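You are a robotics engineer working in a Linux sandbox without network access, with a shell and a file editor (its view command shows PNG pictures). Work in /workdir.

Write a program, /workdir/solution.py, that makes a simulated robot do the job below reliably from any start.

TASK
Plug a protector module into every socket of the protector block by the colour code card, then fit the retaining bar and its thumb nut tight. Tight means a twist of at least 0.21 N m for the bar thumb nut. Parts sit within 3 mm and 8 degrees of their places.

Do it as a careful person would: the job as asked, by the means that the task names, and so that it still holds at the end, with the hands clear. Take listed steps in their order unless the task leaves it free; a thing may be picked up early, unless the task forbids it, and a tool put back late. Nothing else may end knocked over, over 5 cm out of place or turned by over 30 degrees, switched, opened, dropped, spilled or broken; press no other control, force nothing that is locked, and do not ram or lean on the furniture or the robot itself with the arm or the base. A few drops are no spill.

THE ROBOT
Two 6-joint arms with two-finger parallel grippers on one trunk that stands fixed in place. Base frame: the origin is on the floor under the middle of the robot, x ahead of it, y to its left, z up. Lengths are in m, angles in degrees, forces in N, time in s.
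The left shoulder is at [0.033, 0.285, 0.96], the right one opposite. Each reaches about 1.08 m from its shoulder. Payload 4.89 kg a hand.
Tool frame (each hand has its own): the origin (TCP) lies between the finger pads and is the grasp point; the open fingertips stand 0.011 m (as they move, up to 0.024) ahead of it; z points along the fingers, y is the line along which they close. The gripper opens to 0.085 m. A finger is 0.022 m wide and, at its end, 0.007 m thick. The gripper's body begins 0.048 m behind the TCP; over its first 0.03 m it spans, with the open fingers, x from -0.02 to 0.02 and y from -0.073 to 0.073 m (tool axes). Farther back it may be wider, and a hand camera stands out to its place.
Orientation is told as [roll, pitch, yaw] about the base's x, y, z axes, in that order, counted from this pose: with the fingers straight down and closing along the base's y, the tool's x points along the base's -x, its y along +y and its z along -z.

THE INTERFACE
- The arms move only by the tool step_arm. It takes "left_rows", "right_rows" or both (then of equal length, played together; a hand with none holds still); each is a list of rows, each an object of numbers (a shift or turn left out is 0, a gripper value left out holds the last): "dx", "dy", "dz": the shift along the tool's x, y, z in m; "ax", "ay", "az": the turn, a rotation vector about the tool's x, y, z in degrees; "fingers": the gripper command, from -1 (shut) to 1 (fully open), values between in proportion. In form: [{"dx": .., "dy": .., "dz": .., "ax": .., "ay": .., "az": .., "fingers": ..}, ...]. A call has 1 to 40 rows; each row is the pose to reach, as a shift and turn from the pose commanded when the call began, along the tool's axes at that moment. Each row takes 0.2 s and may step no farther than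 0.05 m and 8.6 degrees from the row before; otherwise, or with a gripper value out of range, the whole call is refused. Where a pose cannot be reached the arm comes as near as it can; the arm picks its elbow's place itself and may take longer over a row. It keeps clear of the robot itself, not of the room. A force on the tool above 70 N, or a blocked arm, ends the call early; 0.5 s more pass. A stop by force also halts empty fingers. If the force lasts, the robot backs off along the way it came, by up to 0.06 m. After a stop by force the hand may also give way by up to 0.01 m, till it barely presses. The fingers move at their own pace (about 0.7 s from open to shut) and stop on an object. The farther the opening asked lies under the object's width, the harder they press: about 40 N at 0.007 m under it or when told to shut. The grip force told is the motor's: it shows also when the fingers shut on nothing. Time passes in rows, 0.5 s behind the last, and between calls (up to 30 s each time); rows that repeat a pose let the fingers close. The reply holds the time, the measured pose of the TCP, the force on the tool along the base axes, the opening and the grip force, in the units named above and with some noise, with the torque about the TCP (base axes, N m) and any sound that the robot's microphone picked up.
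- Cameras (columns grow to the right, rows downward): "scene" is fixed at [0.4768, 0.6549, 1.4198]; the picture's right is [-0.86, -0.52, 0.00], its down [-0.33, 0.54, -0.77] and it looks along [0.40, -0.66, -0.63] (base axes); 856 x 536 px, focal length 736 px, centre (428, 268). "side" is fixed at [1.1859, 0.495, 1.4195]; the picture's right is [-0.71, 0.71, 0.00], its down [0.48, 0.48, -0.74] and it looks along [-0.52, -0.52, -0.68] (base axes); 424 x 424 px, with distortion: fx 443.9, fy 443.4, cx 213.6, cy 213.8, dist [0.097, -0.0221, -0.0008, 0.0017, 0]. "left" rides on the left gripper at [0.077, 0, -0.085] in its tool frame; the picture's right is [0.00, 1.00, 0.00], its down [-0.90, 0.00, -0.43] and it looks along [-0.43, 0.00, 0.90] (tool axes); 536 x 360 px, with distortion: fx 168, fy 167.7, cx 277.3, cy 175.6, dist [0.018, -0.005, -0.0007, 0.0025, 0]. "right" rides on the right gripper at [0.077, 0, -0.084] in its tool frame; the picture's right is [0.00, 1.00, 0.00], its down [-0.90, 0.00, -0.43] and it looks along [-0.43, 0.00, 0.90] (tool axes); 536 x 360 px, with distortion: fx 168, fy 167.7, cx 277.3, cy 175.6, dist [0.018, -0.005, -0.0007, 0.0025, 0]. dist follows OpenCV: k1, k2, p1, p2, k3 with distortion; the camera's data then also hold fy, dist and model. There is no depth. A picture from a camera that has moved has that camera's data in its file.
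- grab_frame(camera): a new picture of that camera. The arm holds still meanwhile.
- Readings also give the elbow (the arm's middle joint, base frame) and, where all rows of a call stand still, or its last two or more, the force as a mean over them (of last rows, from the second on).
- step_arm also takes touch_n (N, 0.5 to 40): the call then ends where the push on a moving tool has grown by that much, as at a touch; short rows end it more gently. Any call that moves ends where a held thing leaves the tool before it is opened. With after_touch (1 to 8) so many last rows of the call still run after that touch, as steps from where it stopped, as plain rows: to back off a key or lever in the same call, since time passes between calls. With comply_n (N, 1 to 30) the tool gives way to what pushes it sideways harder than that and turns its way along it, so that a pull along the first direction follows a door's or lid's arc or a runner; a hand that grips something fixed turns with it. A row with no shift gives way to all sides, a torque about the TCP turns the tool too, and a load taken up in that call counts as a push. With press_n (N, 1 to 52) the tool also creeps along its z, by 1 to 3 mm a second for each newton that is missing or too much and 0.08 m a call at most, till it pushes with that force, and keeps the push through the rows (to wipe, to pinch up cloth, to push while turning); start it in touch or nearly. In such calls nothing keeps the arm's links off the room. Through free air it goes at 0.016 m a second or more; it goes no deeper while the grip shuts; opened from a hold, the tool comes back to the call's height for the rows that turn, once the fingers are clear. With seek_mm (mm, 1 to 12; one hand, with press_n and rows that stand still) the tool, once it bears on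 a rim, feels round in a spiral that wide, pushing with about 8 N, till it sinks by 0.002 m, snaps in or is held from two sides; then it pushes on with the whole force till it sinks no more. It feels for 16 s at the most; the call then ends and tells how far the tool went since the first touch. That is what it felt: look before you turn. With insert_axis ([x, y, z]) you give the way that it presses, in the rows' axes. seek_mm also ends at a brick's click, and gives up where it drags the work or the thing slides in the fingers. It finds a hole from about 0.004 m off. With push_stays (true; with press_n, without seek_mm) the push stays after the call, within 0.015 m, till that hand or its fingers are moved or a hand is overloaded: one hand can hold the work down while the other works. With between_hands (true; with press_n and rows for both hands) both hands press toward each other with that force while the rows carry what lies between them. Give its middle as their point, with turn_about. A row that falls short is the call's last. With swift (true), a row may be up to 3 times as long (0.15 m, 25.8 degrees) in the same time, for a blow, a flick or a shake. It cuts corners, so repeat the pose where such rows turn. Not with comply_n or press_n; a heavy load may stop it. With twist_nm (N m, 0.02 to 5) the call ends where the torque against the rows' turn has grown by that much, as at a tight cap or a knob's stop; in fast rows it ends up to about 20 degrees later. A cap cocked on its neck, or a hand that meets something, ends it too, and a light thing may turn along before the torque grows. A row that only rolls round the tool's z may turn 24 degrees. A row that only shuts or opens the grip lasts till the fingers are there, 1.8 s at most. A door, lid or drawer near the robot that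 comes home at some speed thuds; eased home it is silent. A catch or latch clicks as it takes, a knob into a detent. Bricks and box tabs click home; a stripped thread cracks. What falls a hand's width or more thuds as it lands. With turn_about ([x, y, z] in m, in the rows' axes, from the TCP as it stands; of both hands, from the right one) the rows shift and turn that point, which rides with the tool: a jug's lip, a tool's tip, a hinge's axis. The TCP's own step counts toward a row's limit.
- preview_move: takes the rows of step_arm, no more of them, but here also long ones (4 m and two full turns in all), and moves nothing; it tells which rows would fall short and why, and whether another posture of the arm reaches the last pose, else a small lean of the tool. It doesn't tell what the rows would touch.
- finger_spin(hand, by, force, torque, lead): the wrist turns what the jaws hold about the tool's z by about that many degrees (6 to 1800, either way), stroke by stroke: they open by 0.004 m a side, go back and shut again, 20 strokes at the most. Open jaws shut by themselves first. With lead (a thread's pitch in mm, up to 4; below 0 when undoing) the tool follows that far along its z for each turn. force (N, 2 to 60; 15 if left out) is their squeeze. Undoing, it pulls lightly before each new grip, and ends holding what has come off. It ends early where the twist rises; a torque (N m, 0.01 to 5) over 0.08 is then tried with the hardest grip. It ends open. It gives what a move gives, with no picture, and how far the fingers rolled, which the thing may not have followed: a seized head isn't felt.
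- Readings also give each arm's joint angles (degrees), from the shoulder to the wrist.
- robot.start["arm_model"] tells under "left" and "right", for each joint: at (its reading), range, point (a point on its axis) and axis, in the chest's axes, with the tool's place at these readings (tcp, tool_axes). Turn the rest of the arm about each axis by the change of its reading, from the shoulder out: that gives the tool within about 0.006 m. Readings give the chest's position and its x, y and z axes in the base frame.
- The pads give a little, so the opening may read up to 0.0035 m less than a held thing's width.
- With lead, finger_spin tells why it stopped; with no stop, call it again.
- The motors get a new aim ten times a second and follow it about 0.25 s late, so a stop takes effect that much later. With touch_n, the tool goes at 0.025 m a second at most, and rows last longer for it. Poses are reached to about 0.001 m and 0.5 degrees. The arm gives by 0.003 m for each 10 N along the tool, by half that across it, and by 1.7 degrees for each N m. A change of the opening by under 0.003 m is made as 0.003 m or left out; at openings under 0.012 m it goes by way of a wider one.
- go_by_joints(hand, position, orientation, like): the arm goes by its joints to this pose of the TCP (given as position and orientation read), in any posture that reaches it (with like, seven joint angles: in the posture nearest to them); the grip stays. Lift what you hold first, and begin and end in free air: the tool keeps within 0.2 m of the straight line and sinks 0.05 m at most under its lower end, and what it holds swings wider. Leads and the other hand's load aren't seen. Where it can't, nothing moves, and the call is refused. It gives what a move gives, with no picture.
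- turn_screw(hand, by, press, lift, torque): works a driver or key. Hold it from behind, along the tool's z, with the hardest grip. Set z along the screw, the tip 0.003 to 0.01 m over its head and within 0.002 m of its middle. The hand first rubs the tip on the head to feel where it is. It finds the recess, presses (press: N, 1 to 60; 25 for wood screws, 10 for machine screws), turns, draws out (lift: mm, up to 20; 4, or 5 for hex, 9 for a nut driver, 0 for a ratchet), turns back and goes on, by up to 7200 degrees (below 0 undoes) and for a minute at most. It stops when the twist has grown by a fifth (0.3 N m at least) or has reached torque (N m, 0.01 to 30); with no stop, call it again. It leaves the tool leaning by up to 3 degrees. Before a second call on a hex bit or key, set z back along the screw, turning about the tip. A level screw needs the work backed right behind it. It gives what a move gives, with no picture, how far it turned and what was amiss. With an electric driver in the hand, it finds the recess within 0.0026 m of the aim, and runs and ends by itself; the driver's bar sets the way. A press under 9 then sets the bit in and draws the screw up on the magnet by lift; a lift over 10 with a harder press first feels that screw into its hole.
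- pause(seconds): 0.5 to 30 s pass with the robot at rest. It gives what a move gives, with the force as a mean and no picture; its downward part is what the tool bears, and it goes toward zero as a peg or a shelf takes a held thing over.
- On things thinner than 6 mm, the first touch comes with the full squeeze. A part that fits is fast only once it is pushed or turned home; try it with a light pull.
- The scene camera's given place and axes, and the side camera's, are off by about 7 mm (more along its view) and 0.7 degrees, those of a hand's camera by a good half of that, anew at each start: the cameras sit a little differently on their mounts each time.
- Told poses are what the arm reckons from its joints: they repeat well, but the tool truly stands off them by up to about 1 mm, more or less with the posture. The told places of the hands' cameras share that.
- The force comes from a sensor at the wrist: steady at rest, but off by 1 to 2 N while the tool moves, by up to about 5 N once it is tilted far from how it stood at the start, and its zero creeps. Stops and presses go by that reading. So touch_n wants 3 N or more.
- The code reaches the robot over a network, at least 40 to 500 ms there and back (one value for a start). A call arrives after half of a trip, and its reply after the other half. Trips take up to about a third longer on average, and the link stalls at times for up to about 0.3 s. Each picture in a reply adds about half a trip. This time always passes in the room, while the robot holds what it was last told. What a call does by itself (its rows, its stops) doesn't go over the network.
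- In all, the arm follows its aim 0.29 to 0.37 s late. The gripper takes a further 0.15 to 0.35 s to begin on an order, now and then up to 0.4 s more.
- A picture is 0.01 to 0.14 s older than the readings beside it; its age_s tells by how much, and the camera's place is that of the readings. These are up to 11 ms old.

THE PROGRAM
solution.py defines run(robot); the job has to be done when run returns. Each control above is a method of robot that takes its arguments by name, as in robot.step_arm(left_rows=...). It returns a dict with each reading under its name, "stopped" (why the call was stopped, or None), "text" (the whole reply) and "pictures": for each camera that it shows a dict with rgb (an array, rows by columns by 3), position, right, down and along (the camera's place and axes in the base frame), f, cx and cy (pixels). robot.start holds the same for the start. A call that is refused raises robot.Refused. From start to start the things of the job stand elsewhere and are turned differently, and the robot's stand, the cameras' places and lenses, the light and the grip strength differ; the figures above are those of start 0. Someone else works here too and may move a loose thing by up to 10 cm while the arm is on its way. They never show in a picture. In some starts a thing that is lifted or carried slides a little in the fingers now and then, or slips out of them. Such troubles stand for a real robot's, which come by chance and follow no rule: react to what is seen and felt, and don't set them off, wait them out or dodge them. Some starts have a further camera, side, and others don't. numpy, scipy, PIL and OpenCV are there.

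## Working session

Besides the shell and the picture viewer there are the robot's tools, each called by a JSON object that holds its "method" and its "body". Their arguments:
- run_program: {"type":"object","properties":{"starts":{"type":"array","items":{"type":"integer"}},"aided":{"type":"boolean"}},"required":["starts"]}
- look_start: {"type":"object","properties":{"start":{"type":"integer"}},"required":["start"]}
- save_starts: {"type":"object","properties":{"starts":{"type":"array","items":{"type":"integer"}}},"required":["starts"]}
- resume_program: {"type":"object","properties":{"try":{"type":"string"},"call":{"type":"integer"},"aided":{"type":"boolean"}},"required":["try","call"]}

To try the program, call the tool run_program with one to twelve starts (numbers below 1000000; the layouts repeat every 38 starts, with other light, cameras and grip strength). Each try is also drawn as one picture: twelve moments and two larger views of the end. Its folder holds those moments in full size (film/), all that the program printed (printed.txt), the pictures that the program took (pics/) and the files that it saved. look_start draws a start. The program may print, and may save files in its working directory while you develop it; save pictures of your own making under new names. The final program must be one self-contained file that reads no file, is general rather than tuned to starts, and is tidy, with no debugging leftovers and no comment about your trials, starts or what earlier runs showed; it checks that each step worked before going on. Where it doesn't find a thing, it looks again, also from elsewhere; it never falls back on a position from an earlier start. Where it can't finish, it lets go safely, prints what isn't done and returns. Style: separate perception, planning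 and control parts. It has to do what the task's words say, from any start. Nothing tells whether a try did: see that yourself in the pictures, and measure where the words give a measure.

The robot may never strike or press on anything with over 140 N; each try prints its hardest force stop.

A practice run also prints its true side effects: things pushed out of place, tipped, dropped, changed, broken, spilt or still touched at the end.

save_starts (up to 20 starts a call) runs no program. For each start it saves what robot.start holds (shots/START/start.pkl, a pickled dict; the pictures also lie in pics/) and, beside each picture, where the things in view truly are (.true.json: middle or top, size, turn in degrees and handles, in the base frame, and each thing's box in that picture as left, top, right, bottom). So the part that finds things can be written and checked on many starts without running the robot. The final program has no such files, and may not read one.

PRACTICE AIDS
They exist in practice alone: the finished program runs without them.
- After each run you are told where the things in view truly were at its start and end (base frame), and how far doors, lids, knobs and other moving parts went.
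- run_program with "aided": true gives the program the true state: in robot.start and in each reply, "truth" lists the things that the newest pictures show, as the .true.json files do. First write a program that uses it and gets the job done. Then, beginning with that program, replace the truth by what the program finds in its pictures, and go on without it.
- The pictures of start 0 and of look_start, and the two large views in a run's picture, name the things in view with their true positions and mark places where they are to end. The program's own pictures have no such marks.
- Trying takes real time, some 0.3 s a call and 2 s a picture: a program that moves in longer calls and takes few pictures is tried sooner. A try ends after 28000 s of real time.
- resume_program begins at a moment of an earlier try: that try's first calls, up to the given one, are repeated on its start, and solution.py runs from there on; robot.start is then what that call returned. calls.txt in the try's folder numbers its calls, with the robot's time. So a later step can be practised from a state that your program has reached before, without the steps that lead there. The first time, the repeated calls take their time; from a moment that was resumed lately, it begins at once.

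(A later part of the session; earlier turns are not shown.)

{"method": "run_program", "body": {"starts": [111,120,95,97,102,75,74,103,77,78,79,81], "aided": true}}

```text
start 111: the program ran to its end; ended at 1182 s after 479 calls; force stops 0; side effects: none; picture: runs/017_start111/film.png
truly, at the start (base frame, m): protector block middle [0.883, 0.205, 0.77], turned -90.0 degrees; retaining bar middle [0.984, -0.093, 0.753], turned -88.0 degrees; protector module middle [0.817, 0.054, 0.748], turned -110.0 degrees; protector module middle [0.878, -0.148, 0.748], turned -93.0 degrees; protector module middle [0.808, -0.029, 0.748], turned -2.0 degrees; protector module middle [0.883, -0.029, 0.768], turned -90.0 degrees; protector module middle [0.925, -0.071, 0.768], turned -90.0 degrees; protector module middle [0.792, -0.099, 0.748], turned 167.0 degrees; protector module middle [0.883, -0.071, 0.768], turned -90.0 degrees; protector module middle [0.841, -0.113, 0.768], turned -90.0 degrees; protector module middle [0.925, -0.113, 0.768], turned -90.0 degrees; protector module middle [0.925, 0.013, 0.768], turned -90.0 degrees; protector module middle [0.883, 0.013, 0.768], turned -90.0 degrees; protector module middle [0.925, -0.029, 0.768], turned -90.0 degrees; bar thumb nut middle [0.863, -0.194, 0.752], turned -78.0 degrees
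truly, at the end (base frame, m): protector block middle [0.883, 0.205, 0.77], turned -90.0 degrees; retaining bar middle [0.883, 0.205, 0.788], turned -90.0 degrees; protector module middle [0.864, 0.256, 0.779], turned 90.0 degrees; protector module middle [0.864, 0.188, 0.778], turned -90.0 degrees; protector module middle [0.902, 0.222, 0.778], turned 90.0 degrees; protector module middle [0.902, 0.188, 0.779], turned -90.0 degrees; protector module middle [0.864, 0.222, 0.778], turned 90.0 degrees; protector module middle [0.902, 0.12, 0.778], turned 90.0 degrees; protector module middle [0.864, 0.29, 0.779], turned -90.0 degrees; protector module middle [0.864, 0.154, 0.779], turned -90.0 degrees; protector module middle [0.902, 0.154, 0.779], turned -90.0 degrees; protector module middle [0.902, 0.256, 0.779], turned -91.0 degrees; protector module middle [0.902, 0.29, 0.778], turned -90.0 degrees; protector module middle [0.864, 0.12, 0.779], turned -90.0 degrees; bar thumb nut middle [0.883, 0.205, 0.804], turned -54.0 degrees

start 120: the program ran to its end; ended at 1062 s after 420 calls; force stops 0; side effects: none; picture: runs/017_start120/film.png
truly, at the start (base frame, m): protector block middle [0.864, 0.21, 0.77], turned -84.0 degrees; retaining bar middle [1.012, -0.053, 0.753], turned -86.0 degrees; protector module middle [0.841, 0.013, 0.768], turned -90.0 degrees; protector module middle [0.883, -0.113, 0.768], turned -90.0 degrees; protector module middle [0.784, -0.006, 0.748], turned -136.0 degrees; protector module middle [0.883, -0.029, 0.768], turned -90.0 degrees; protector module middle [0.925, -0.071, 0.768], turned -90.0 degrees; protector module middle [0.794, -0.097, 0.748], turned 164.0 degrees; protector module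 middle [0.883, -0.071, 0.768], turned -90.0 degrees; protector module middle [0.841, -0.113, 0.768], turned -90.0 degrees; protector module middle [0.925, -0.113, 0.768], turned -90.0 degrees; protector module middle [0.944, 0.05, 0.748], turned 88.0 degrees; protector module middle [0.883, 0.013, 0.768], turned -90.0 degrees; protector module middle [0.959, -0.036, 0.748], turned 7.0 degrees; bar thumb nut middle [0.924, -0.189, 0.752], turned -139.0 degrees; colour code card middle [0.993, 0.229, 0.79], turned -92.0 degrees
truly, at the end (base frame, m): protector block middle [0.864, 0.21, 0.77], turned -84.0 degrees; retaining bar middle [0.864, 0.21, 0.788], turned -84.0 degrees; protector module middle [0.84, 0.259, 0.779], turned -84.0 degrees; protector module middle [0.854, 0.124, 0.779], turned -85.0 degrees; protector module middle [0.891, 0.127, 0.778], turned 96.0 degrees; protector module middle [0.837, 0.293, 0.779], turned -84.0 degrees; protector module middle [0.844, 0.225, 0.779], turned 96.0 degrees; protector module middle [0.881, 0.229, 0.779], turned 96.0 degrees; protector module middle [0.885, 0.194, 0.779], turned -85.0 degrees; protector module middle [0.85, 0.157, 0.779], turned -84.0 degrees; protector module middle [0.888, 0.161, 0.779], turned -84.0 degrees; protector module middle [0.878, 0.263, 0.779], turned 96.0 degrees; protector module middle [0.875, 0.296, 0.779], turned -84.0 degrees; protector module middle [0.847, 0.191, 0.779], turned -84.0 degrees; bar thumb nut middle [0.864, 0.21, 0.804], turned -168.0 degrees

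start 95: the program ran to its end; ended at 1071 s after 363 calls; force stops 0; side effects: none; picture: runs/017_start95/film.png
truly, at the start (base frame, m): protector block middle [0.883, 0.255, 0.77], turned -90.0 degrees; retaining bar middle [1.005, -0.001, 0.753], turned -86.0 degrees; protector module middle [0.846, 0.078, 0.768], turned -97.0 degrees; protector module middle [0.872, -0.052, 0.768], turned -97.0 degrees; protector module middle [0.841, 0.037, 0.768], turned -97.0 degrees; protector module middle [0.883, 0.031, 0.768], turned -97.0 degrees; protector module middle [0.973, -0.019, 0.748], turned 0.0 degrees; protector module middle [0.836, -0.005, 0.768], turned -97.0 degrees; protector module middle [0.878, -0.01, 0.768], turned -97.0 degrees; protector module middle [0.847, -0.097, 0.748], turned 88.0 degrees; protector module middle [0.952, -0.061, 0.748], turned -14.0 degrees; protector module middle [0.93, 0.068, 0.768], turned -97.0 degrees; protector module middle [0.888, 0.073, 0.768], turned -97.0 degrees; protector module middle [0.925, 0.026, 0.768], turned -97.0 degrees; bar thumb nut middle [0.934, -0.133, 0.752], turned 48.0 degrees
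truly, at the end (base frame, m): protector block middle [0.883, 0.255, 0.77], turned -90.0 degrees; retaining bar middle [0.883, 0.255, 0.788], turned -90.0 degrees; protector module middle [0.864, 0.306, 0.779], turned -90.0 degrees; protector module middle [0.864, 0.238, 0.779], turned -90.0 degrees; protector module middle [0.864, 0.204, 0.779], turned -90.0 degrees; protector module middle [0.864, 0.34, 0.779], turned -90.0 degrees; protector module middle [0.864, 0.272, 0.779], turned 90.0 degrees; protector module middle [0.902, 0.34, 0.779], turned -90.0 degrees; protector module middle [0.902, 0.238, 0.779], turned -90.0 degrees; protector module middle [0.902, 0.17, 0.779], turned 90.0 degrees; protector module middle [0.902, 0.204, 0.779], turned 90.0 degrees; protector module middle [0.864, 0.17, 0.779], turned -90.0 degrees; protector module middle [0.902, 0.272, 0.779], turned 90.0 degrees; protector module middle [0.902, 0.306, 0.778], turned -90.0 degrees; bar thumb nut middle [0.883, 0.255, 0.804], turned 12.0 degrees

start 97: the program ran to its end; ended at 1162 s after 441 calls; force stops 0; side effects: none; picture: runs/017_start97/film.png
truly, at the start (base frame, m): protector block middle [0.869, 0.322, 0.77], turned 90.0 degrees; retaining bar middle [1.006, -0.033, 0.753], turned -94.0 degrees; protector module middle [0.858, 0.144, 0.748], turned 136.0 degrees; protector module middle [0.883, -0.063, 0.768], turned -90.0 degrees; protector module middle [0.841, 0.021, 0.768], turned -90.0 degrees; protector module middle [0.883, 0.021, 0.768], turned -90.0 degrees; protector module middle [0.968, -0.043, 0.748], turned 167.0 degrees; protector module middle [0.807, -0.007, 0.748], turned 0.0 degrees; protector module middle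 [0.883, -0.021, 0.768], turned -90.0 degrees; protector module middle [0.841, -0.063, 0.768], turned -90.0 degrees; protector module middle [0.925, -0.063, 0.768], turned -90.0 degrees; protector module middle [0.925, 0.063, 0.768], turned -90.0 degrees; protector module middle [0.883, 0.063, 0.768], turned -90.0 degrees; protector module middle [0.925, 0.021, 0.768], turned -90.0 degrees; bar thumb nut middle [0.887, -0.128, 0.752], turned 76.0 degrees; colour code card middle [0.999, 0.302, 0.79], turned -86.0 degrees
truly, at the end (base frame, m): protector block middle [0.869, 0.322, 0.77], turned 90.0 degrees; retaining bar middle [0.87, 0.322, 0.788], turned -90.0 degrees; protector module middle [0.889, 0.373, 0.779], turned 89.0 degrees; protector module middle [0.888, 0.339, 0.779], turned 90.0 degrees; protector module middle [0.851, 0.407, 0.779], turned -91.0 degrees; protector module middle [0.85, 0.339, 0.779], turned 90.0 degrees; protector module middle [0.888, 0.304, 0.779], turned -90.0 degrees; protector module middle [0.888, 0.271, 0.779], turned 90.0 degrees; protector module middle [0.888, 0.237, 0.779], turned -90.0 degrees; protector module middle [0.85, 0.237, 0.779], turned -90.0 degrees; protector module middle [0.851, 0.373, 0.778], turned 89.0 degrees; protector module middle [0.85, 0.271, 0.779], turned -90.0 degrees; protector module middle [0.85, 0.305, 0.779], turned -90.0 degrees; protector module middle [0.889, 0.407, 0.779], turned -91.0 degrees; bar thumb nut middle [0.869, 0.322, 0.804], turned -1.0 degrees

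start 102: the program ran to its end; ended at 1066 s after 431 calls; force stops 0; side effects: none; picture: runs/017_start102/film.png
truly, at the start (base frame, m): protector block middle [0.883, 0.255, 0.77], turned -90.0 degrees; retaining bar middle [1.007, -0.003, 0.753], turned -90.0 degrees; protector module middle [0.838, 0.1, 0.748], turned 93.0 degrees; protector module middle [0.883, -0.063, 0.768], turned -90.0 degrees; protector module middle [0.841, 0.021, 0.768], turned -90.0 degrees; protector module middle [0.883, 0.021, 0.768], turned -90.0 degrees; protector module middle [0.925, -0.021, 0.768], turned -90.0 degrees; protector module middle [0.841, -0.021, 0.768], turned -90.0 degrees; protector module middle [0.883, -0.021, 0.768], turned -90.0 degrees; protector module middle [0.792, -0.025, 0.748], turned 129.0 degrees; protector module middle [0.925, -0.063, 0.768], turned -90.0 degrees; protector module middle [0.946, 0.1, 0.748], turned 113.0 degrees; protector module middle [0.883, 0.063, 0.768], turned -90.0 degrees; protector module middle [0.96, -0.001, 0.748], turned 179.0 degrees; bar thumb nut middle [0.914, -0.131, 0.752], turned 39.0 degrees; colour code card middle [1.006, 0.265, 0.79], turned -90.0 degrees
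truly, at the end (base frame, m): protector block middle [0.883, 0.255, 0.77], turned -90.0 degrees; retaining bar middle [0.883, 0.255, 0.788], turned -90.0 degrees; protector module middle [0.902, 0.273, 0.779], turned 90.0 degrees; protector module middle [0.864, 0.238, 0.779], turned -91.0 degrees; protector module middle [0.864, 0.306, 0.779], turned -90.0 degrees; protector module middle [0.864, 0.34, 0.779], turned -90.0 degrees; protector module middle [0.902, 0.204, 0.779], turned -90.0 degrees; protector module middle [0.864, 0.204, 0.778], turned -90.0 degrees; protector module middle [0.902, 0.238, 0.779], turned -90.0 degrees; protector module middle [0.902, 0.17, 0.779], turned 90.0 degrees; protector module middle [0.864, 0.272, 0.779], turned -90.0 degrees; protector module middle [0.864, 0.17, 0.779], turned 90.0 degrees; protector module middle [0.902, 0.34, 0.779], turned -90.0 degrees; protector module middle [0.902, 0.306, 0.779], turned 90.0 degrees; bar thumb nut middle [0.883, 0.255, 0.804], turned 22.0 degrees

start 75: the program ran to its end; ended at 955 s after 394 calls; force stops 0; side effects: none; picture: runs/017_start75/film.png
truly, at the start (base frame, m): protector block middle [0.883, 0.155, 0.77], turned -90.0 degrees; retaining bar middle [1.012, -0.117, 0.753], turned -95.0 degrees; protector module middle [0.857, -0.019, 0.768], turned -92.0 degrees; protector module middle [0.896, -0.146, 0.768], turned -92.0 degrees; protector module middle [0.786, -0.046, 0.748], turned -45.0 degrees; protector module middle [0.898, -0.062, 0.768], turned -92.0 degrees; protector module middle [0.939, -0.105, 0.768], turned -92.0 degrees; protector module middle [0.801, -0.143, 0.748], turned -160.0 degrees; protector module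 middle [0.897, -0.104, 0.768], turned -92.0 degrees; protector module middle [0.854, -0.145, 0.768], turned -92.0 degrees; protector module middle [0.938, -0.147, 0.768], turned -92.0 degrees; protector module middle [0.941, -0.021, 0.768], turned -92.0 degrees; protector module middle [0.899, -0.02, 0.768], turned -92.0 degrees; protector module middle [0.94, -0.063, 0.768], turned -92.0 degrees; bar thumb nut middle [0.879, -0.235, 0.752], turned 177.0 degrees; colour code card middle [0.999, 0.167, 0.79], turned -92.0 degrees
truly, at the end (base frame, m): protector block middle [0.883, 0.155, 0.77], turned -90.0 degrees; retaining bar middle [0.883, 0.155, 0.788], turned -90.0 degrees; protector module middle [0.864, 0.206, 0.779], turned -90.0 degrees; protector module middle [0.864, 0.07, 0.779], turned -90.0 degrees; protector module middle [0.902, 0.172, 0.779], turned 90.0 degrees; protector module middle [0.864, 0.24, 0.779], turned -90.0 degrees; protector module middle [0.864, 0.172, 0.779], turned 90.0 degrees; protector module middle [0.902, 0.07, 0.779], turned -90.0 degrees; protector module middle [0.902, 0.138, 0.779], turned -89.0 degrees; protector module middle [0.864, 0.104, 0.779], turned -90.0 degrees; protector module middle [0.902, 0.104, 0.779], turned -90.0 degrees; protector module middle [0.902, 0.206, 0.779], turned -90.0 degrees; protector module middle [0.902, 0.24, 0.779], turned -90.0 degrees; protector module middle [0.864, 0.138, 0.779], turned -90.0 degrees; bar thumb nut middle [0.883, 0.155, 0.804], turned -138.0 degrees

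start 74: the program ran to its end; ended at 1084 s after 394 calls; force stops 0; side effects: none; picture: runs/017_start74/film.png
truly, at the start (base frame, m): protector block middle [0.883, 0.055, 0.77], turned -90.0 degrees; retaining bar middle [1.014, -0.217, 0.753], turned -93.0 degrees; protector module middle [0.801, -0.136, 0.748], turned 20.0 degrees; protector module middle [0.883, -0.263, 0.768], turned -90.0 degrees; protector module middle [0.841, -0.179, 0.768], turned -90.0 degrees; protector module middle [0.883, -0.179, 0.768], turned -90.0 degrees; protector module middle [0.925, -0.221, 0.768], turned -90.0 degrees; protector module middle [0.841, -0.221, 0.768], turned -90.0 degrees; protector module middle [0.883, -0.221, 0.768], turned -90.0 degrees; protector module middle [0.841, -0.263, 0.768], turned -90.0 degrees; protector module middle [0.961, -0.251, 0.748], turned 170.0 degrees; protector module middle [0.961, -0.112, 0.748], turned -175.0 degrees; protector module middle [0.883, -0.137, 0.768], turned -90.0 degrees; protector module middle [0.925, -0.179, 0.768], turned -90.0 degrees; bar thumb nut middle [0.92, -0.325, 0.752], turned 10.0 degrees; module holder middle [0.883, -0.2, 0.75], turned -90.0 degrees
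truly, at the end (base frame, m): protector block middle [0.883, 0.055, 0.77], turned -90.0 degrees; retaining bar middle [0.883, 0.054, 0.788], turned -90.0 degrees; protector module middle [0.902, 0.072, 0.779], turned -90.0 degrees; protector module middle [0.864, -0.031, 0.779], turned 90.0 degrees; protector module middle [0.864, 0.106, 0.779], turned -90.0 degrees; protector module middle [0.902, 0.038, 0.779], turned -90.0 degrees; protector module middle [0.864, 0.072, 0.779], turned -90.0 degrees; protector module middle [0.902, -0.03, 0.779], turned -90.0 degrees; protector module middle [0.864, 0.14, 0.779], turned -90.0 degrees; protector module middle [0.864, 0.004, 0.779], turned 90.0 degrees; protector module middle [0.902, 0.004, 0.779], turned -90.0 degrees; protector module middle [0.902, 0.106, 0.779], turned -90.0 degrees; protector module middle [0.902, 0.14, 0.779], turned -90.0 degrees; protector module middle [0.864, 0.038, 0.779], turned -90.0 degrees; bar thumb nut middle [0.883, 0.055, 0.804], turned 33.0 degrees

start 103: the program ran to its end; ended at 1211 s after 411 calls; force stops 0; side effects: none; picture: runs/017_start103/film.png
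truly, at the start (base frame, m): protector block middle [0.883, 0.105, 0.77], turned -90.0 degrees; retaining bar middle [1.019, -0.172, 0.753], turned -90.0 degrees; protector module middle [0.803, -0.065, 0.748], turned -26.0 degrees; protector module middle [0.896, -0.231, 0.768], turned -91.0 degrees; protector module middle [0.855, -0.147, 0.768], turned -91.0 degrees; protector module middle [0.897, -0.147, 0.768], turned -91.0 degrees; protector module middle [0.939, -0.19, 0.768], turned -91.0 degrees; protector module middle [0.855, -0.189, 0.768], turned -91.0 degrees; protector module middle [0.897, -0.189, 0.768], turned -91.0 degrees; protector module middle [0.854, -0.231, 0.768], turned -91.0 degrees; protector module middle [0.938, -0.232, 0.768], turned -91.0 degrees; protector module middle [0.973, -0.043, 0.748], turned -174.0 degrees; protector module middle [0.933, -0.056, 0.75], turned -172.0 degrees; protector module middle [0.939, -0.148, 0.768], turned -91.0 degrees; bar thumb nut middle [0.898, -0.295, 0.752], turned -55.0 degrees; module holder middle [0.897, -0.168, 0.75], turned -91.0 degrees
truly, at the end (base frame, m): protector block middle [0.883, 0.105, 0.77], turned -90.0 degrees; retaining bar middle [0.883, 0.105, 0.788], turned -90.0 degrees; protector module middle [0.864, 0.156, 0.778], turned -90.0 degrees; protector module middle [0.864, 0.02, 0.779], turned 90.0 degrees; protector module middle [0.902, 0.19, 0.779], turned -90.0 degrees; protector module middle [0.864, 0.19, 0.779], turned -90.0 degrees; protector module middle [0.902, 0.054, 0.778], turned -90.0 degrees; protector module middle [0.902, 0.02, 0.779], turned -90.0 degrees; protector module middle [0.902, 0.088, 0.779], turned -90.0 degrees; protector module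 middle [0.864, 0.054, 0.779], turned -90.0 degrees; protector module middle [0.864, 0.122, 0.779], turned -90.0 degrees; protector module middle [0.902, 0.156, 0.779], turned -90.0 degrees; protector module middle [0.902, 0.122, 0.779], turned -90.0 degrees; protector module middle [0.864, 0.088, 0.779], turned -90.0 degrees; bar thumb nut middle [0.883, 0.105, 0.804], turned 2.0 degrees

start 77: the program ran to its end; ended at 993 s after 347 calls; force stops 0; side effects: none; picture: runs/017_start77/film.png
truly, at the start (base frame, m): protector block middle [0.783, 0.055, 0.77], turned -90.0 degrees; retaining bar middle [0.919, -0.203, 0.753], turned -87.0 degrees; protector module middle [0.721, -0.102, 0.748], turned -67.0 degrees; protector module middle [0.783, -0.263, 0.768], turned -90.0 degrees; protector module middle [0.683, -0.162, 0.748], turned 145.0 degrees; protector module middle [0.783, -0.179, 0.768], turned -90.0 degrees; protector module middle [0.825, -0.221, 0.768], turned -90.0 degrees; protector module middle [0.741, -0.221, 0.768], turned -90.0 degrees; protector module middle [0.783, -0.221, 0.768], turned -90.0 degrees; protector module middle [0.685, -0.279, 0.748], turned 10.0 degrees; protector module middle [0.862, -0.269, 0.748], turned -175.0 degrees; protector module middle [0.825, -0.137, 0.768], turned -90.0 degrees; protector module middle [0.783, -0.137, 0.768], turned -90.0 degrees; protector module middle [0.865, -0.169, 0.748], turned 167.0 degrees; bar thumb nut middle [0.839, -0.348, 0.752], turned -124.0 degrees; module holder middle [0.783, -0.2, 0.75], turned -90.0 degrees
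truly, at the end (base frame, m): protector block middle [0.783, 0.055, 0.77], turned -90.0 degrees; retaining bar middle [0.783, 0.055, 0.788], turned -90.0 degrees; protector module middle [0.802, 0.072, 0.779], turned 90.0 degrees; protector module middle [0.764, 0.038, 0.779], turned 90.0 degrees; protector module middle [0.802, 0.14, 0.779], turned -90.0 degrees; protector module middle [0.802, 0.038, 0.779], turned 90.0 degrees; protector module middle [0.802, 0.004, 0.779], turned -90.0 degrees; protector module middle [0.764, 0.004, 0.778], turned -90.0 degrees; protector module middle [0.764, 0.14, 0.779], turned 90.0 degrees; protector module middle [0.764, 0.106, 0.779], turned -90.0 degrees; protector module middle [0.764, 0.072, 0.779], turned 90.0 degrees; protector module middle [0.802, 0.106, 0.779], turned -90.0 degrees; protector module middle [0.802, -0.03, 0.779], turned -90.0 degrees; protector module middle [0.764, -0.03, 0.779], turned 90.0 degrees; bar thumb nut middle [0.783, 0.055, 0.804], turned -118.0 degrees

start 78: the program ran to its end; ended at 1034 s after 333 calls; force stops 0; side effects: none; picture: runs/017_start78/film.png
truly, at the start (base frame, m): protector block middle [0.833, 0.205, 0.77], turned -90.0 degrees; retaining bar middle [0.958, -0.063, 0.753], turned -89.0 degrees; protector module middle [0.742, 0.045, 0.748], turned -10.0 degrees; protector module middle [0.833, -0.113, 0.768], turned -90.0 degrees; protector module middle [0.791, -0.029, 0.768], turned -90.0 degrees; protector module middle [0.833, -0.029, 0.768], turned -90.0 degrees; protector module middle [0.875, -0.071, 0.768], turned -90.0 degrees; protector module middle [0.791, -0.071, 0.768], turned -90.0 degrees; protector module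 middle [0.833, -0.071, 0.768], turned -90.0 degrees; protector module middle [0.733, -0.11, 0.748], turned 93.0 degrees; protector module middle [0.912, -0.131, 0.748], turned -11.0 degrees; protector module middle [0.875, 0.013, 0.768], turned -90.0 degrees; protector module middle [0.884, 0.056, 0.748], turned -87.0 degrees; protector module middle [0.875, -0.029, 0.768], turned -90.0 degrees; bar thumb nut middle [0.837, -0.193, 0.752], turned -104.0 degrees; module holder middle [0.833, -0.05, 0.75], turned -90.0 degrees
truly, at the end (base frame, m): protector block middle [0.833, 0.205, 0.77], turned -90.0 degrees; retaining bar middle [0.833, 0.206, 0.788], turned -90.0 degrees; protector module middle [0.852, 0.12, 0.778], turned 90.0 degrees; protector module middle [0.814, 0.12, 0.779], turned 90.0 degrees; protector module middle [0.814, 0.256, 0.779], turned -90.0 degrees; protector module middle [0.814, 0.29, 0.779], turned -90.0 degrees; protector module middle [0.814, 0.222, 0.779], turned 90.0 degrees; protector module middle [0.814, 0.154, 0.779], turned -90.0 degrees; protector module middle [0.852, 0.188, 0.779], turned -90.0 degrees; protector module middle [0.852, 0.29, 0.778], turned -90.0 degrees; protector module middle [0.852, 0.154, 0.779], turned 90.0 degrees; protector module middle [0.814, 0.188, 0.778], turned -90.0 degrees; protector module middle [0.852, 0.222, 0.779], turned 90.0 degrees; protector module middle [0.852, 0.256, 0.779], turned -90.0 degrees; bar thumb nut middle [0.833, 0.205, 0.804], turned -152.0 degrees

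start 79: the program ran to its end; ended at 1039 s after 362 calls; force stops 0; side effects: none; picture: runs/017_start79/film.png
truly, at the start (base frame, m): protector block middle [0.769, 0.187, 0.77], turned -101.0 degrees; retaining bar middle [0.888, -0.164, 0.753], turned -92.0 degrees; protector module middle [0.709, -0.011, 0.748], turned -165.0 degrees; protector module middle [0.783, -0.213, 0.768], turned -90.0 degrees; protector module middle [0.741, -0.129, 0.768], turned -90.0 degrees; protector module middle [0.783, -0.129, 0.768], turned -90.0 degrees; protector module middle [0.825, -0.171, 0.768], turned -90.0 degrees; protector module middle [0.741, -0.171, 0.768], turned -90.0 degrees; protector module middle [0.783, -0.171, 0.768], turned -90.0 degrees; protector module middle [0.693, -0.196, 0.748], turned -11.0 degrees; protector module middle [0.825, -0.213, 0.768], turned -90.0 degrees; protector module middle [0.834, -0.024, 0.748], turned -171.0 degrees; protector module middle [0.783, -0.087, 0.768], turned -90.0 degrees; protector module middle [0.825, -0.129, 0.768], turned -90.0 degrees; bar thumb nut middle [0.772, -0.289, 0.752], turned -81.0 degrees; module holder middle [0.783, -0.15, 0.75], turned -90.0 degrees
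truly, at the end (base frame, m): protector block middle [0.769, 0.187, 0.77], turned -101.0 degrees; retaining bar middle [0.769, 0.187, 0.788], turned -101.0 degrees; protector module middle [0.804, 0.267, 0.778], turned -101.0 degrees; protector module middle [0.734, 0.107, 0.779], turned -102.0 degrees; protector module middle [0.761, 0.241, 0.779], turned -101.0 degrees; protector module middle [0.767, 0.274, 0.779], turned -101.0 degrees; protector module middle [0.754, 0.208, 0.779], turned 78.0 degrees; protector module middle [0.771, 0.1, 0.778], turned -102.0 degrees; protector module middle [0.785, 0.166, 0.779], turned -101.0 degrees; protector module middle [0.791, 0.2, 0.779], turned -101.0 degrees; protector module middle [0.778, 0.133, 0.779], turned 79.0 degrees; protector module middle [0.798, 0.233, 0.779], turned -101.0 degrees; protector module middle [0.741, 0.141, 0.779], turned -101.0 degrees; protector module middle [0.747, 0.174, 0.778], turned -101.0 degrees; bar thumb nut middle [0.769, 0.187, 0.804], turned -41.0 degrees

start 81: the program ran to its end; ended at 1001 s after 362 calls; force stops 0; side effects: none; picture: runs/017_start81/film.png
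truly, at the start (base frame, m): protector block middle [0.833, 0.105, 0.77], turned -90.0 degrees; retaining bar middle [0.966, -0.176, 0.753], turned -91.0 degrees; protector module middle [0.738, -0.116, 0.748], turned 87.0 degrees; protector module middle [0.833, -0.213, 0.768], turned -90.0 degrees; protector module middle [0.791, -0.129, 0.768], turned -90.0 degrees; protector module middle [0.833, -0.129, 0.768], turned -90.0 degrees; protector module middle [0.875, -0.171, 0.768], turned -90.0 degrees; protector module middle [0.791, -0.171, 0.768], turned -90.0 degrees; protector module middle [0.833, -0.171, 0.768], turned -90.0 degrees; protector module middle [0.751, -0.235, 0.748], turned 43.0 degrees; protector module middle [0.908, -0.245, 0.748], turned -2.0 degrees; protector module middle [0.875, -0.087, 0.768], turned -90.0 degrees; protector module middle [0.833, -0.087, 0.768], turned -90.0 degrees; protector module middle [0.875, -0.129, 0.768], turned -90.0 degrees; bar thumb nut middle [0.822, -0.28, 0.752], turned 133.0 degrees; colour code card middle [0.956, 0.115, 0.79], turned -90.0 degrees
truly, at the end (base frame, m): protector block middle [0.833, 0.105, 0.77], turned -90.0 degrees; retaining bar middle [0.833, 0.106, 0.788], turned -90.0 degrees; protector module middle [0.852, 0.19, 0.779], turned -90.0 degrees; protector module middle [0.814, 0.02, 0.779], turned -90.0 degrees; protector module middle [0.852, 0.02, 0.779], turned -90.0 degrees; protector module middle [0.814, 0.19, 0.779], turned -90.0 degrees; protector module middle [0.814, 0.122, 0.779], turned 90.0 degrees; protector module middle [0.814, 0.054, 0.779], turned -90.0 degrees; protector module middle [0.852, 0.088, 0.779], turned -90.0 degrees; protector module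 middle [0.852, 0.122, 0.778], turned 90.0 degrees; protector module middle [0.852, 0.054, 0.779], turned 90.0 degrees; protector module middle [0.852, 0.156, 0.779], turned -90.0 degrees; protector module middle [0.814, 0.156, 0.779], turned -90.0 degrees; protector module middle [0.814, 0.088, 0.779], turned -90.0 degrees; bar thumb nut middle [0.833, 0.105, 0.804], turned -167.0 degrees
```

```bash
cd /workdir; ls; ls runs | tail -15; grep -E "Trying|shove|Done|Not done|Error|askew" runs/017_*/out.txt | cut -c1-220; wc -l src/*.py
```

```text
dev
pics
runs
shots
solution.py
src
start0
v
016_start34
016_start35
016_start82
017_start102
017_start103
017_start111
017_start120
017_start74
017_start75
017_start77
017_start78
017_start79
017_start81
017_start95
017_start97
runs/017_start102/out.txt:Trying again: the green module did not go into its place.
runs/017_start102/out.txt:   #327 t702 shove retaining bar right [-46.  -0.]
runs/017_start102/out.txt:Trying again: the retaining bar slipped out of the left hand.
runs/017_start102/out.txt:Done: every socket has its module, the bar is on and the thumb nut is tight.
runs/017_start103/out.txt:Trying again: the right hand missed the black module.
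runs/017_start103/out.txt:Trying again: the right hand missed the black module.
runs/017_start103/out.txt:   #336 t792 shove retaining bar right [-46.  -0.]
runs/017_start103/out.txt:Done: every socket has its module, the bar is on and the thumb nut is tight.
runs/017_start111/out.txt:Trying again: the black module slipped out of the left hand.
runs/017_start111/out.txt:   #396 t861 shove retaining bar right [-36.  -1.]
runs/017_start111/out.txt:Done: every socket has its module, the bar is on and the thumb nut is tight.
runs/017_start120/out.txt:   #332 t719 shove retaining bar right [-55.  -4.]
runs/017_start120/out.txt:Done: every socket has its module, the bar is on and the thumb nut is tight.
runs/017_start74/out.txt:Trying again: the thumb nut is not where it was.
runs/017_start74/out.txt:   #321 t757 shove retaining bar right [-46.   3.]
runs/017_start74/out.txt:Done: every socket has its module, the bar is on and the thumb nut is tight.
runs/017_start75/out.txt:   #323 t650 shove retaining bar right [-36.   3.]
runs/017_start75/out.txt:Done: every socket has its module, the bar is on and the thumb nut is tight.
runs/017_start77/out.txt:Done: every socket has its module, the bar is on and the thumb nut is tight.
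runs/017_start78/out.txt:Done: every socket has its module, the bar is on and the thumb nut is tight.
runs/017_start79/out.txt:Trying again: the right hand has no room for the black module.
runs/017_start79/out.txt:Trying again: the retaining bar hung askew in the fingers.
runs/017_start79/out.txt:Done: every socket has its module, the bar is on and the thumb nut is tight.
runs/017_start81/out.txt:Trying again: the black module slipped out of the right hand.
runs/017_start81/out.txt:Done: every socket has its module, the bar is on and the thumb nut is tight.
runs/017_start95/out.txt:   #278 t706 shove retaining bar right [-66.  -4.]
runs/017_start95/out.txt:Done: every socket has its module, the bar is on and the thumb nut is tight.
runs/017_start97/out.txt:Trying again: the blue module slipped out of the left hand.
runs/017_start97/out.txt:Trying again: the black module is not where it was.
runs/017_start97/out.txt:   #358 t829 shove retaining bar right [-46.   3.]
runs/017_start97/out.txt:Done: every socket has its module, the bar is on and the thumb nut is tight.
   189 src/10_geometry.py
    84 src/15_parts.py
   194 src/20_picture.py
   169 src/21_outline.py
   133 src/22_block.py
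    59 src/23_calibration.py
    86 src/24_volume.py
   369 src/25_things.py
    65 src/40_kinematics.py
    97 src/42_planner.py
   290 src/44_grasps.py
    84 src/46_shove.py
    95 src/60_control.py
   225 src/62_mover.py
   211 src/64_hands.py
   148 src/70_job.py
  2498 total
```

```bash
cd /workdir; grep -E "held retaining bar" runs/017_*/out.txt | cut -c1-200
```

```text
runs/017_start102/out.txt:   #350 t755 held retaining bar 0.80/85 moved [ 0.6  0.3  0.8  0.   0.4 -0.2] err(-0.6 -1.2 0.5 -0.4° tilt 0)
runs/017_start102/out.txt:   #384 t822 held retaining bar 0.77/142 moved [-0.1  0.2  0.3 -0.   0.2 -0.1] err(0.3 -0.6 0.0 0.4° tilt 0)
runs/017_start102/out.txt:   #386 t824 held retaining bar 0.86/142 moved [-0.1  0.1 -0.1 -0.  -0.  -0. ] err(0.7 -0.5 0.6 -0.1° tilt 0)
runs/017_start102/out.txt:   #390 t831 held retaining bar 0.87/134 moved [ 0.1 -0.   0.   0.   0.1  0. ] err(0.2 -0.5 0.3 0.0° tilt 0)
runs/017_start103/out.txt:   #359 t849 held retaining bar 0.82/85 moved [-0.3  0.2 -1.4  0.  -0.6 -0.1] err(-0.6 0.6 -1.6 -0.2° tilt 0)
runs/017_start103/out.txt:   #361 t852 held retaining bar 0.93/85 moved [ 0.1  0.3  0.3  0.   0.4 -0.1] err(-0.5 -0.4 -1.3 -0.3° tilt 1)
runs/017_start103/out.txt:   #365 t860 held retaining bar 0.90/81 moved [ 0.  -0.1 -0.7 -0.  -0.2  0. ] err(-0.5 -0.1 -1.2 0.2° tilt 0)
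runs/017_start111/out.txt:   #419 t913 held retaining bar 0.80/77 moved [-0.2  0.2 -1.9  0.  -1.  -0.1] err(-0.1 0.8 -1.6 -0.2° tilt 0)
runs/017_start111/out.txt:   #434 t940 held retaining bar 0.83/61 moved [-0.1 -0.2 -2.4 -0.1 -1.3  0.1] err(0.5 -1.0 -2.0 -0.1° tilt 0)
runs/017_start111/out.txt:   #436 t942 held retaining bar 0.72/61 moved [ 0.1  0.2  0.4  0.1  0.3 -0.1] err(0.2 -0.8 -1.3 0.0° tilt 1)
runs/017_start111/out.txt:   #439 t948 held retaining bar 0.83/59 moved [-0.  -0.  -0.2 -0.  -0.1  0. ] err(0.2 -0.4 -1.5 0.1° tilt 1)
runs/017_start120/out.txt:   #355 t774 held retaining bar 0.80/85 moved [ 0.   0.1 -1.5  0.  -0.6 -0. ] err(-0.1 0.1 -1.1 0.5° tilt 0)
runs/017_start120/out.txt:   #370 t802 held retaining bar 0.79/73 moved [ 0.5  0.5 -1.6  0.2 -0.7 -0.3] err(0.2 -0.5 -0.6 0.1° tilt 0)
runs/017_start120/out.txt:   #372 t805 held retaining bar 0.79/75 moved [ 0.2 -0.1 -5.3 -0.  -2.7  0.1] err(-0.1 -0.2 -0.9 -0.4° tilt 3)
runs/017_start120/out.txt:   #375 t811 held retaining bar 0.82/71 moved [ 0.  -0.  -0.9 -0.  -0.4  0. ] err(0.2 -0.2 -1.0 -0.4° tilt 1)
runs/017_start74/out.txt:   #344 t814 held retaining bar 0.82/79 moved [ 0.1  0.  -2.1  0.  -0.9 -0. ] err(-0.4 0.1 -0.9 0.6° tilt 0)
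runs/017_start74/out.txt:   #346 t817 held retaining bar 0.82/79 moved [ 0.1  0.3  0.2  0.1  0.3 -0.1] err(-0.1 -0.6 -1.3 -0.4° tilt 1)
runs/017_start74/out.txt:   #350 t825 held retaining bar 0.91/74 moved [-0.  -0.  -0.6 -0.  -0.2  0. ] err(0.6 -0.7 -1.4 0.1° tilt 0)
runs/017_start75/out.txt:   #346 t703 held retaining bar 0.82/87 moved [ 0.5 -0.3 -2.3 -0.  -1.   0.2] err(-0.5 0.8 -0.8 0.4° tilt 0)
runs/017_start75/out.txt:   #348 t706 held retaining bar 0.95/87 moved [ 0.1  0.3  0.1  0.   0.2 -0.1] err(-1.0 0.6 -0.7 -0.1° tilt 1)
runs/017_start75/out.txt:   #352 t713 held retaining bar 0.94/83 moved [ 0.   0.  -0.2  0.   0.1 -0. ] err(-0.4 0.3 -1.4 -0.1° tilt 0)
runs/017_start77/out.txt:   #301 t731 held retaining bar 0.77/59 moved [-0.1  0.1 -2.9  0.  -1.3 -0.1] err(0.1 0.5 -2.2 -0.1° tilt 0)
runs/017_start77/out.txt:   #303 t734 held retaining bar 0.72/59 moved [ 0.   0.2  1.   0.1  0.6 -0.1] err(-0.6 0.1 -1.1 0.1° tilt 1)
runs/017_start77/out.txt:   #306 t740 held retaining bar 0.86/56 moved [ 0.3 -0.1 -0.5 -0.1 -0.4  0.1] err(0.1 0.2 -2.1 0.1° tilt 1)
runs/017_start78/out.txt:   #285 t668 held retaining bar 0.83/85 moved [ 0.5 -0.   1.1 -0.   0.6  0. ] err(-0.4 -0.2 0.4 0.2° tilt 0)
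runs/017_start78/out.txt:   #287 t670 held retaining bar 0.89/85 moved [ 0.1  0.4  0.   0.1 -0.  -0.2] err(0.3 -0.2 0.8 -0.1° tilt 0)
runs/017_start78/out.txt:   #291 t678 held retaining bar 0.91/79 moved [-0.1 -0.1 -0.3 -0.  -0.3  0. ] err(-0.3 -0.2 0.4 -0.1° tilt 0)
runs/017_start79/out.txt:   #297 t731 held retaining bar 0.60/59 moved [-0.2  0.5 -4.   0.2 -1.9 -0.3] err(0.1 0.3 -4.3 -0.7° tilt 0)
runs/017_start79/out.txt:   #316 t769 held retaining bar 0.61/59 moved [-0.6 -0.1 -4.2 -0.  -2.   0.1] err(0.4 0.3 -4.8 -0.6° tilt 0)
runs/017_start79/out.txt:   #318 t773 held retaining bar 0.74/59 moved [ 0.1  0.2  3.2  0.1  1.6 -0.1] err(0.5 0.2 -0.9 -0.1° tilt 2)
runs/017_start79/out.txt:   #321 t779 held retaining bar 0.90/56 moved [ 0.1 -0.1 -0.7 -0.1 -0.3  0.1] err(0.7 0.0 -1.3 -0.4° tilt 1)
runs/017_start81/out.txt:   #315 t724 held retaining bar 0.80/87 moved [ 0.4 -0.5 -0.8 -0.1 -0.4  0.3] err(-0.3 -0.0 -1.4 0.7° tilt 0)
runs/017_start81/out.txt:   #317 t727 held retaining bar 0.94/87 moved [ 0.1  0.3  0.   0.   0.3 -0.2] err(-0.7 0.6 -0.7 -0.0° tilt 1)
runs/017_start81/out.txt:   #321 t734 held retaining bar 0.93/82 moved [ 0.   0.  -0.7  0.  -0.2 -0. ] err(-0.4 -0.2 -0.9 0.3° tilt 0)
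runs/017_start95/out.txt:   #301 t769 held retaining bar 0.76/85 moved [ 0.1 -0.9 -0.8 -0.1 -0.3  0.5] err(0.3 0.3 0.0 0.5° tilt 0)
runs/017_start95/out.txt:   #316 t797 held retaining bar 0.67/142 moved [-0.5 -0.9 -0.3  0.1 -0.2  0.5] err(-0.3 -0.4 -0.1 -0.4° tilt 0)
runs/017_start95/out.txt:   #318 t800 held retaining bar 0.85/142 moved [-0.   0.  -0.  -0.   0.1 -0. ] err(0.6 0.5 0.5 0.2° tilt 0)
runs/017_start95/out.txt:   #322 t808 held retaining bar 0.87/135 moved [ 0.1 -0.  -0.2  0.   0.   0. ] err(0.5 -0.2 0.5 -0.1° tilt 0)
runs/017_start97/out.txt:   #381 t885 held retaining bar 0.84/87 moved [ 0.   0.3 -0.8  0.  -0.2 -0.1] err(-0.3 1.4 0.1 0.0° tilt 0)
runs/017_start97/out.txt:   #396 t914 held retaining bar 0.83/75 moved [-0.4 -0.  -1.4 -0.  -0.8  0. ] err(1.6 0.4 -1.9 -0.1° tilt 0)
runs/017_start97/out.txt:   #398 t917 held retaining bar 0.76/75 moved [ 0.1 -0.1  1.2 -0.   0.5  0. ] err(0.9 0.1 0.6 0.3° tilt 1)
runs/017_start97/out.txt:   #401 t923 held retaining bar 0.85/71 moved [ 0.1  0.1 -0.2  0.  -0.  -0.1] err(0.1 0.2 -0.3 -0.2° tilt 1)
```

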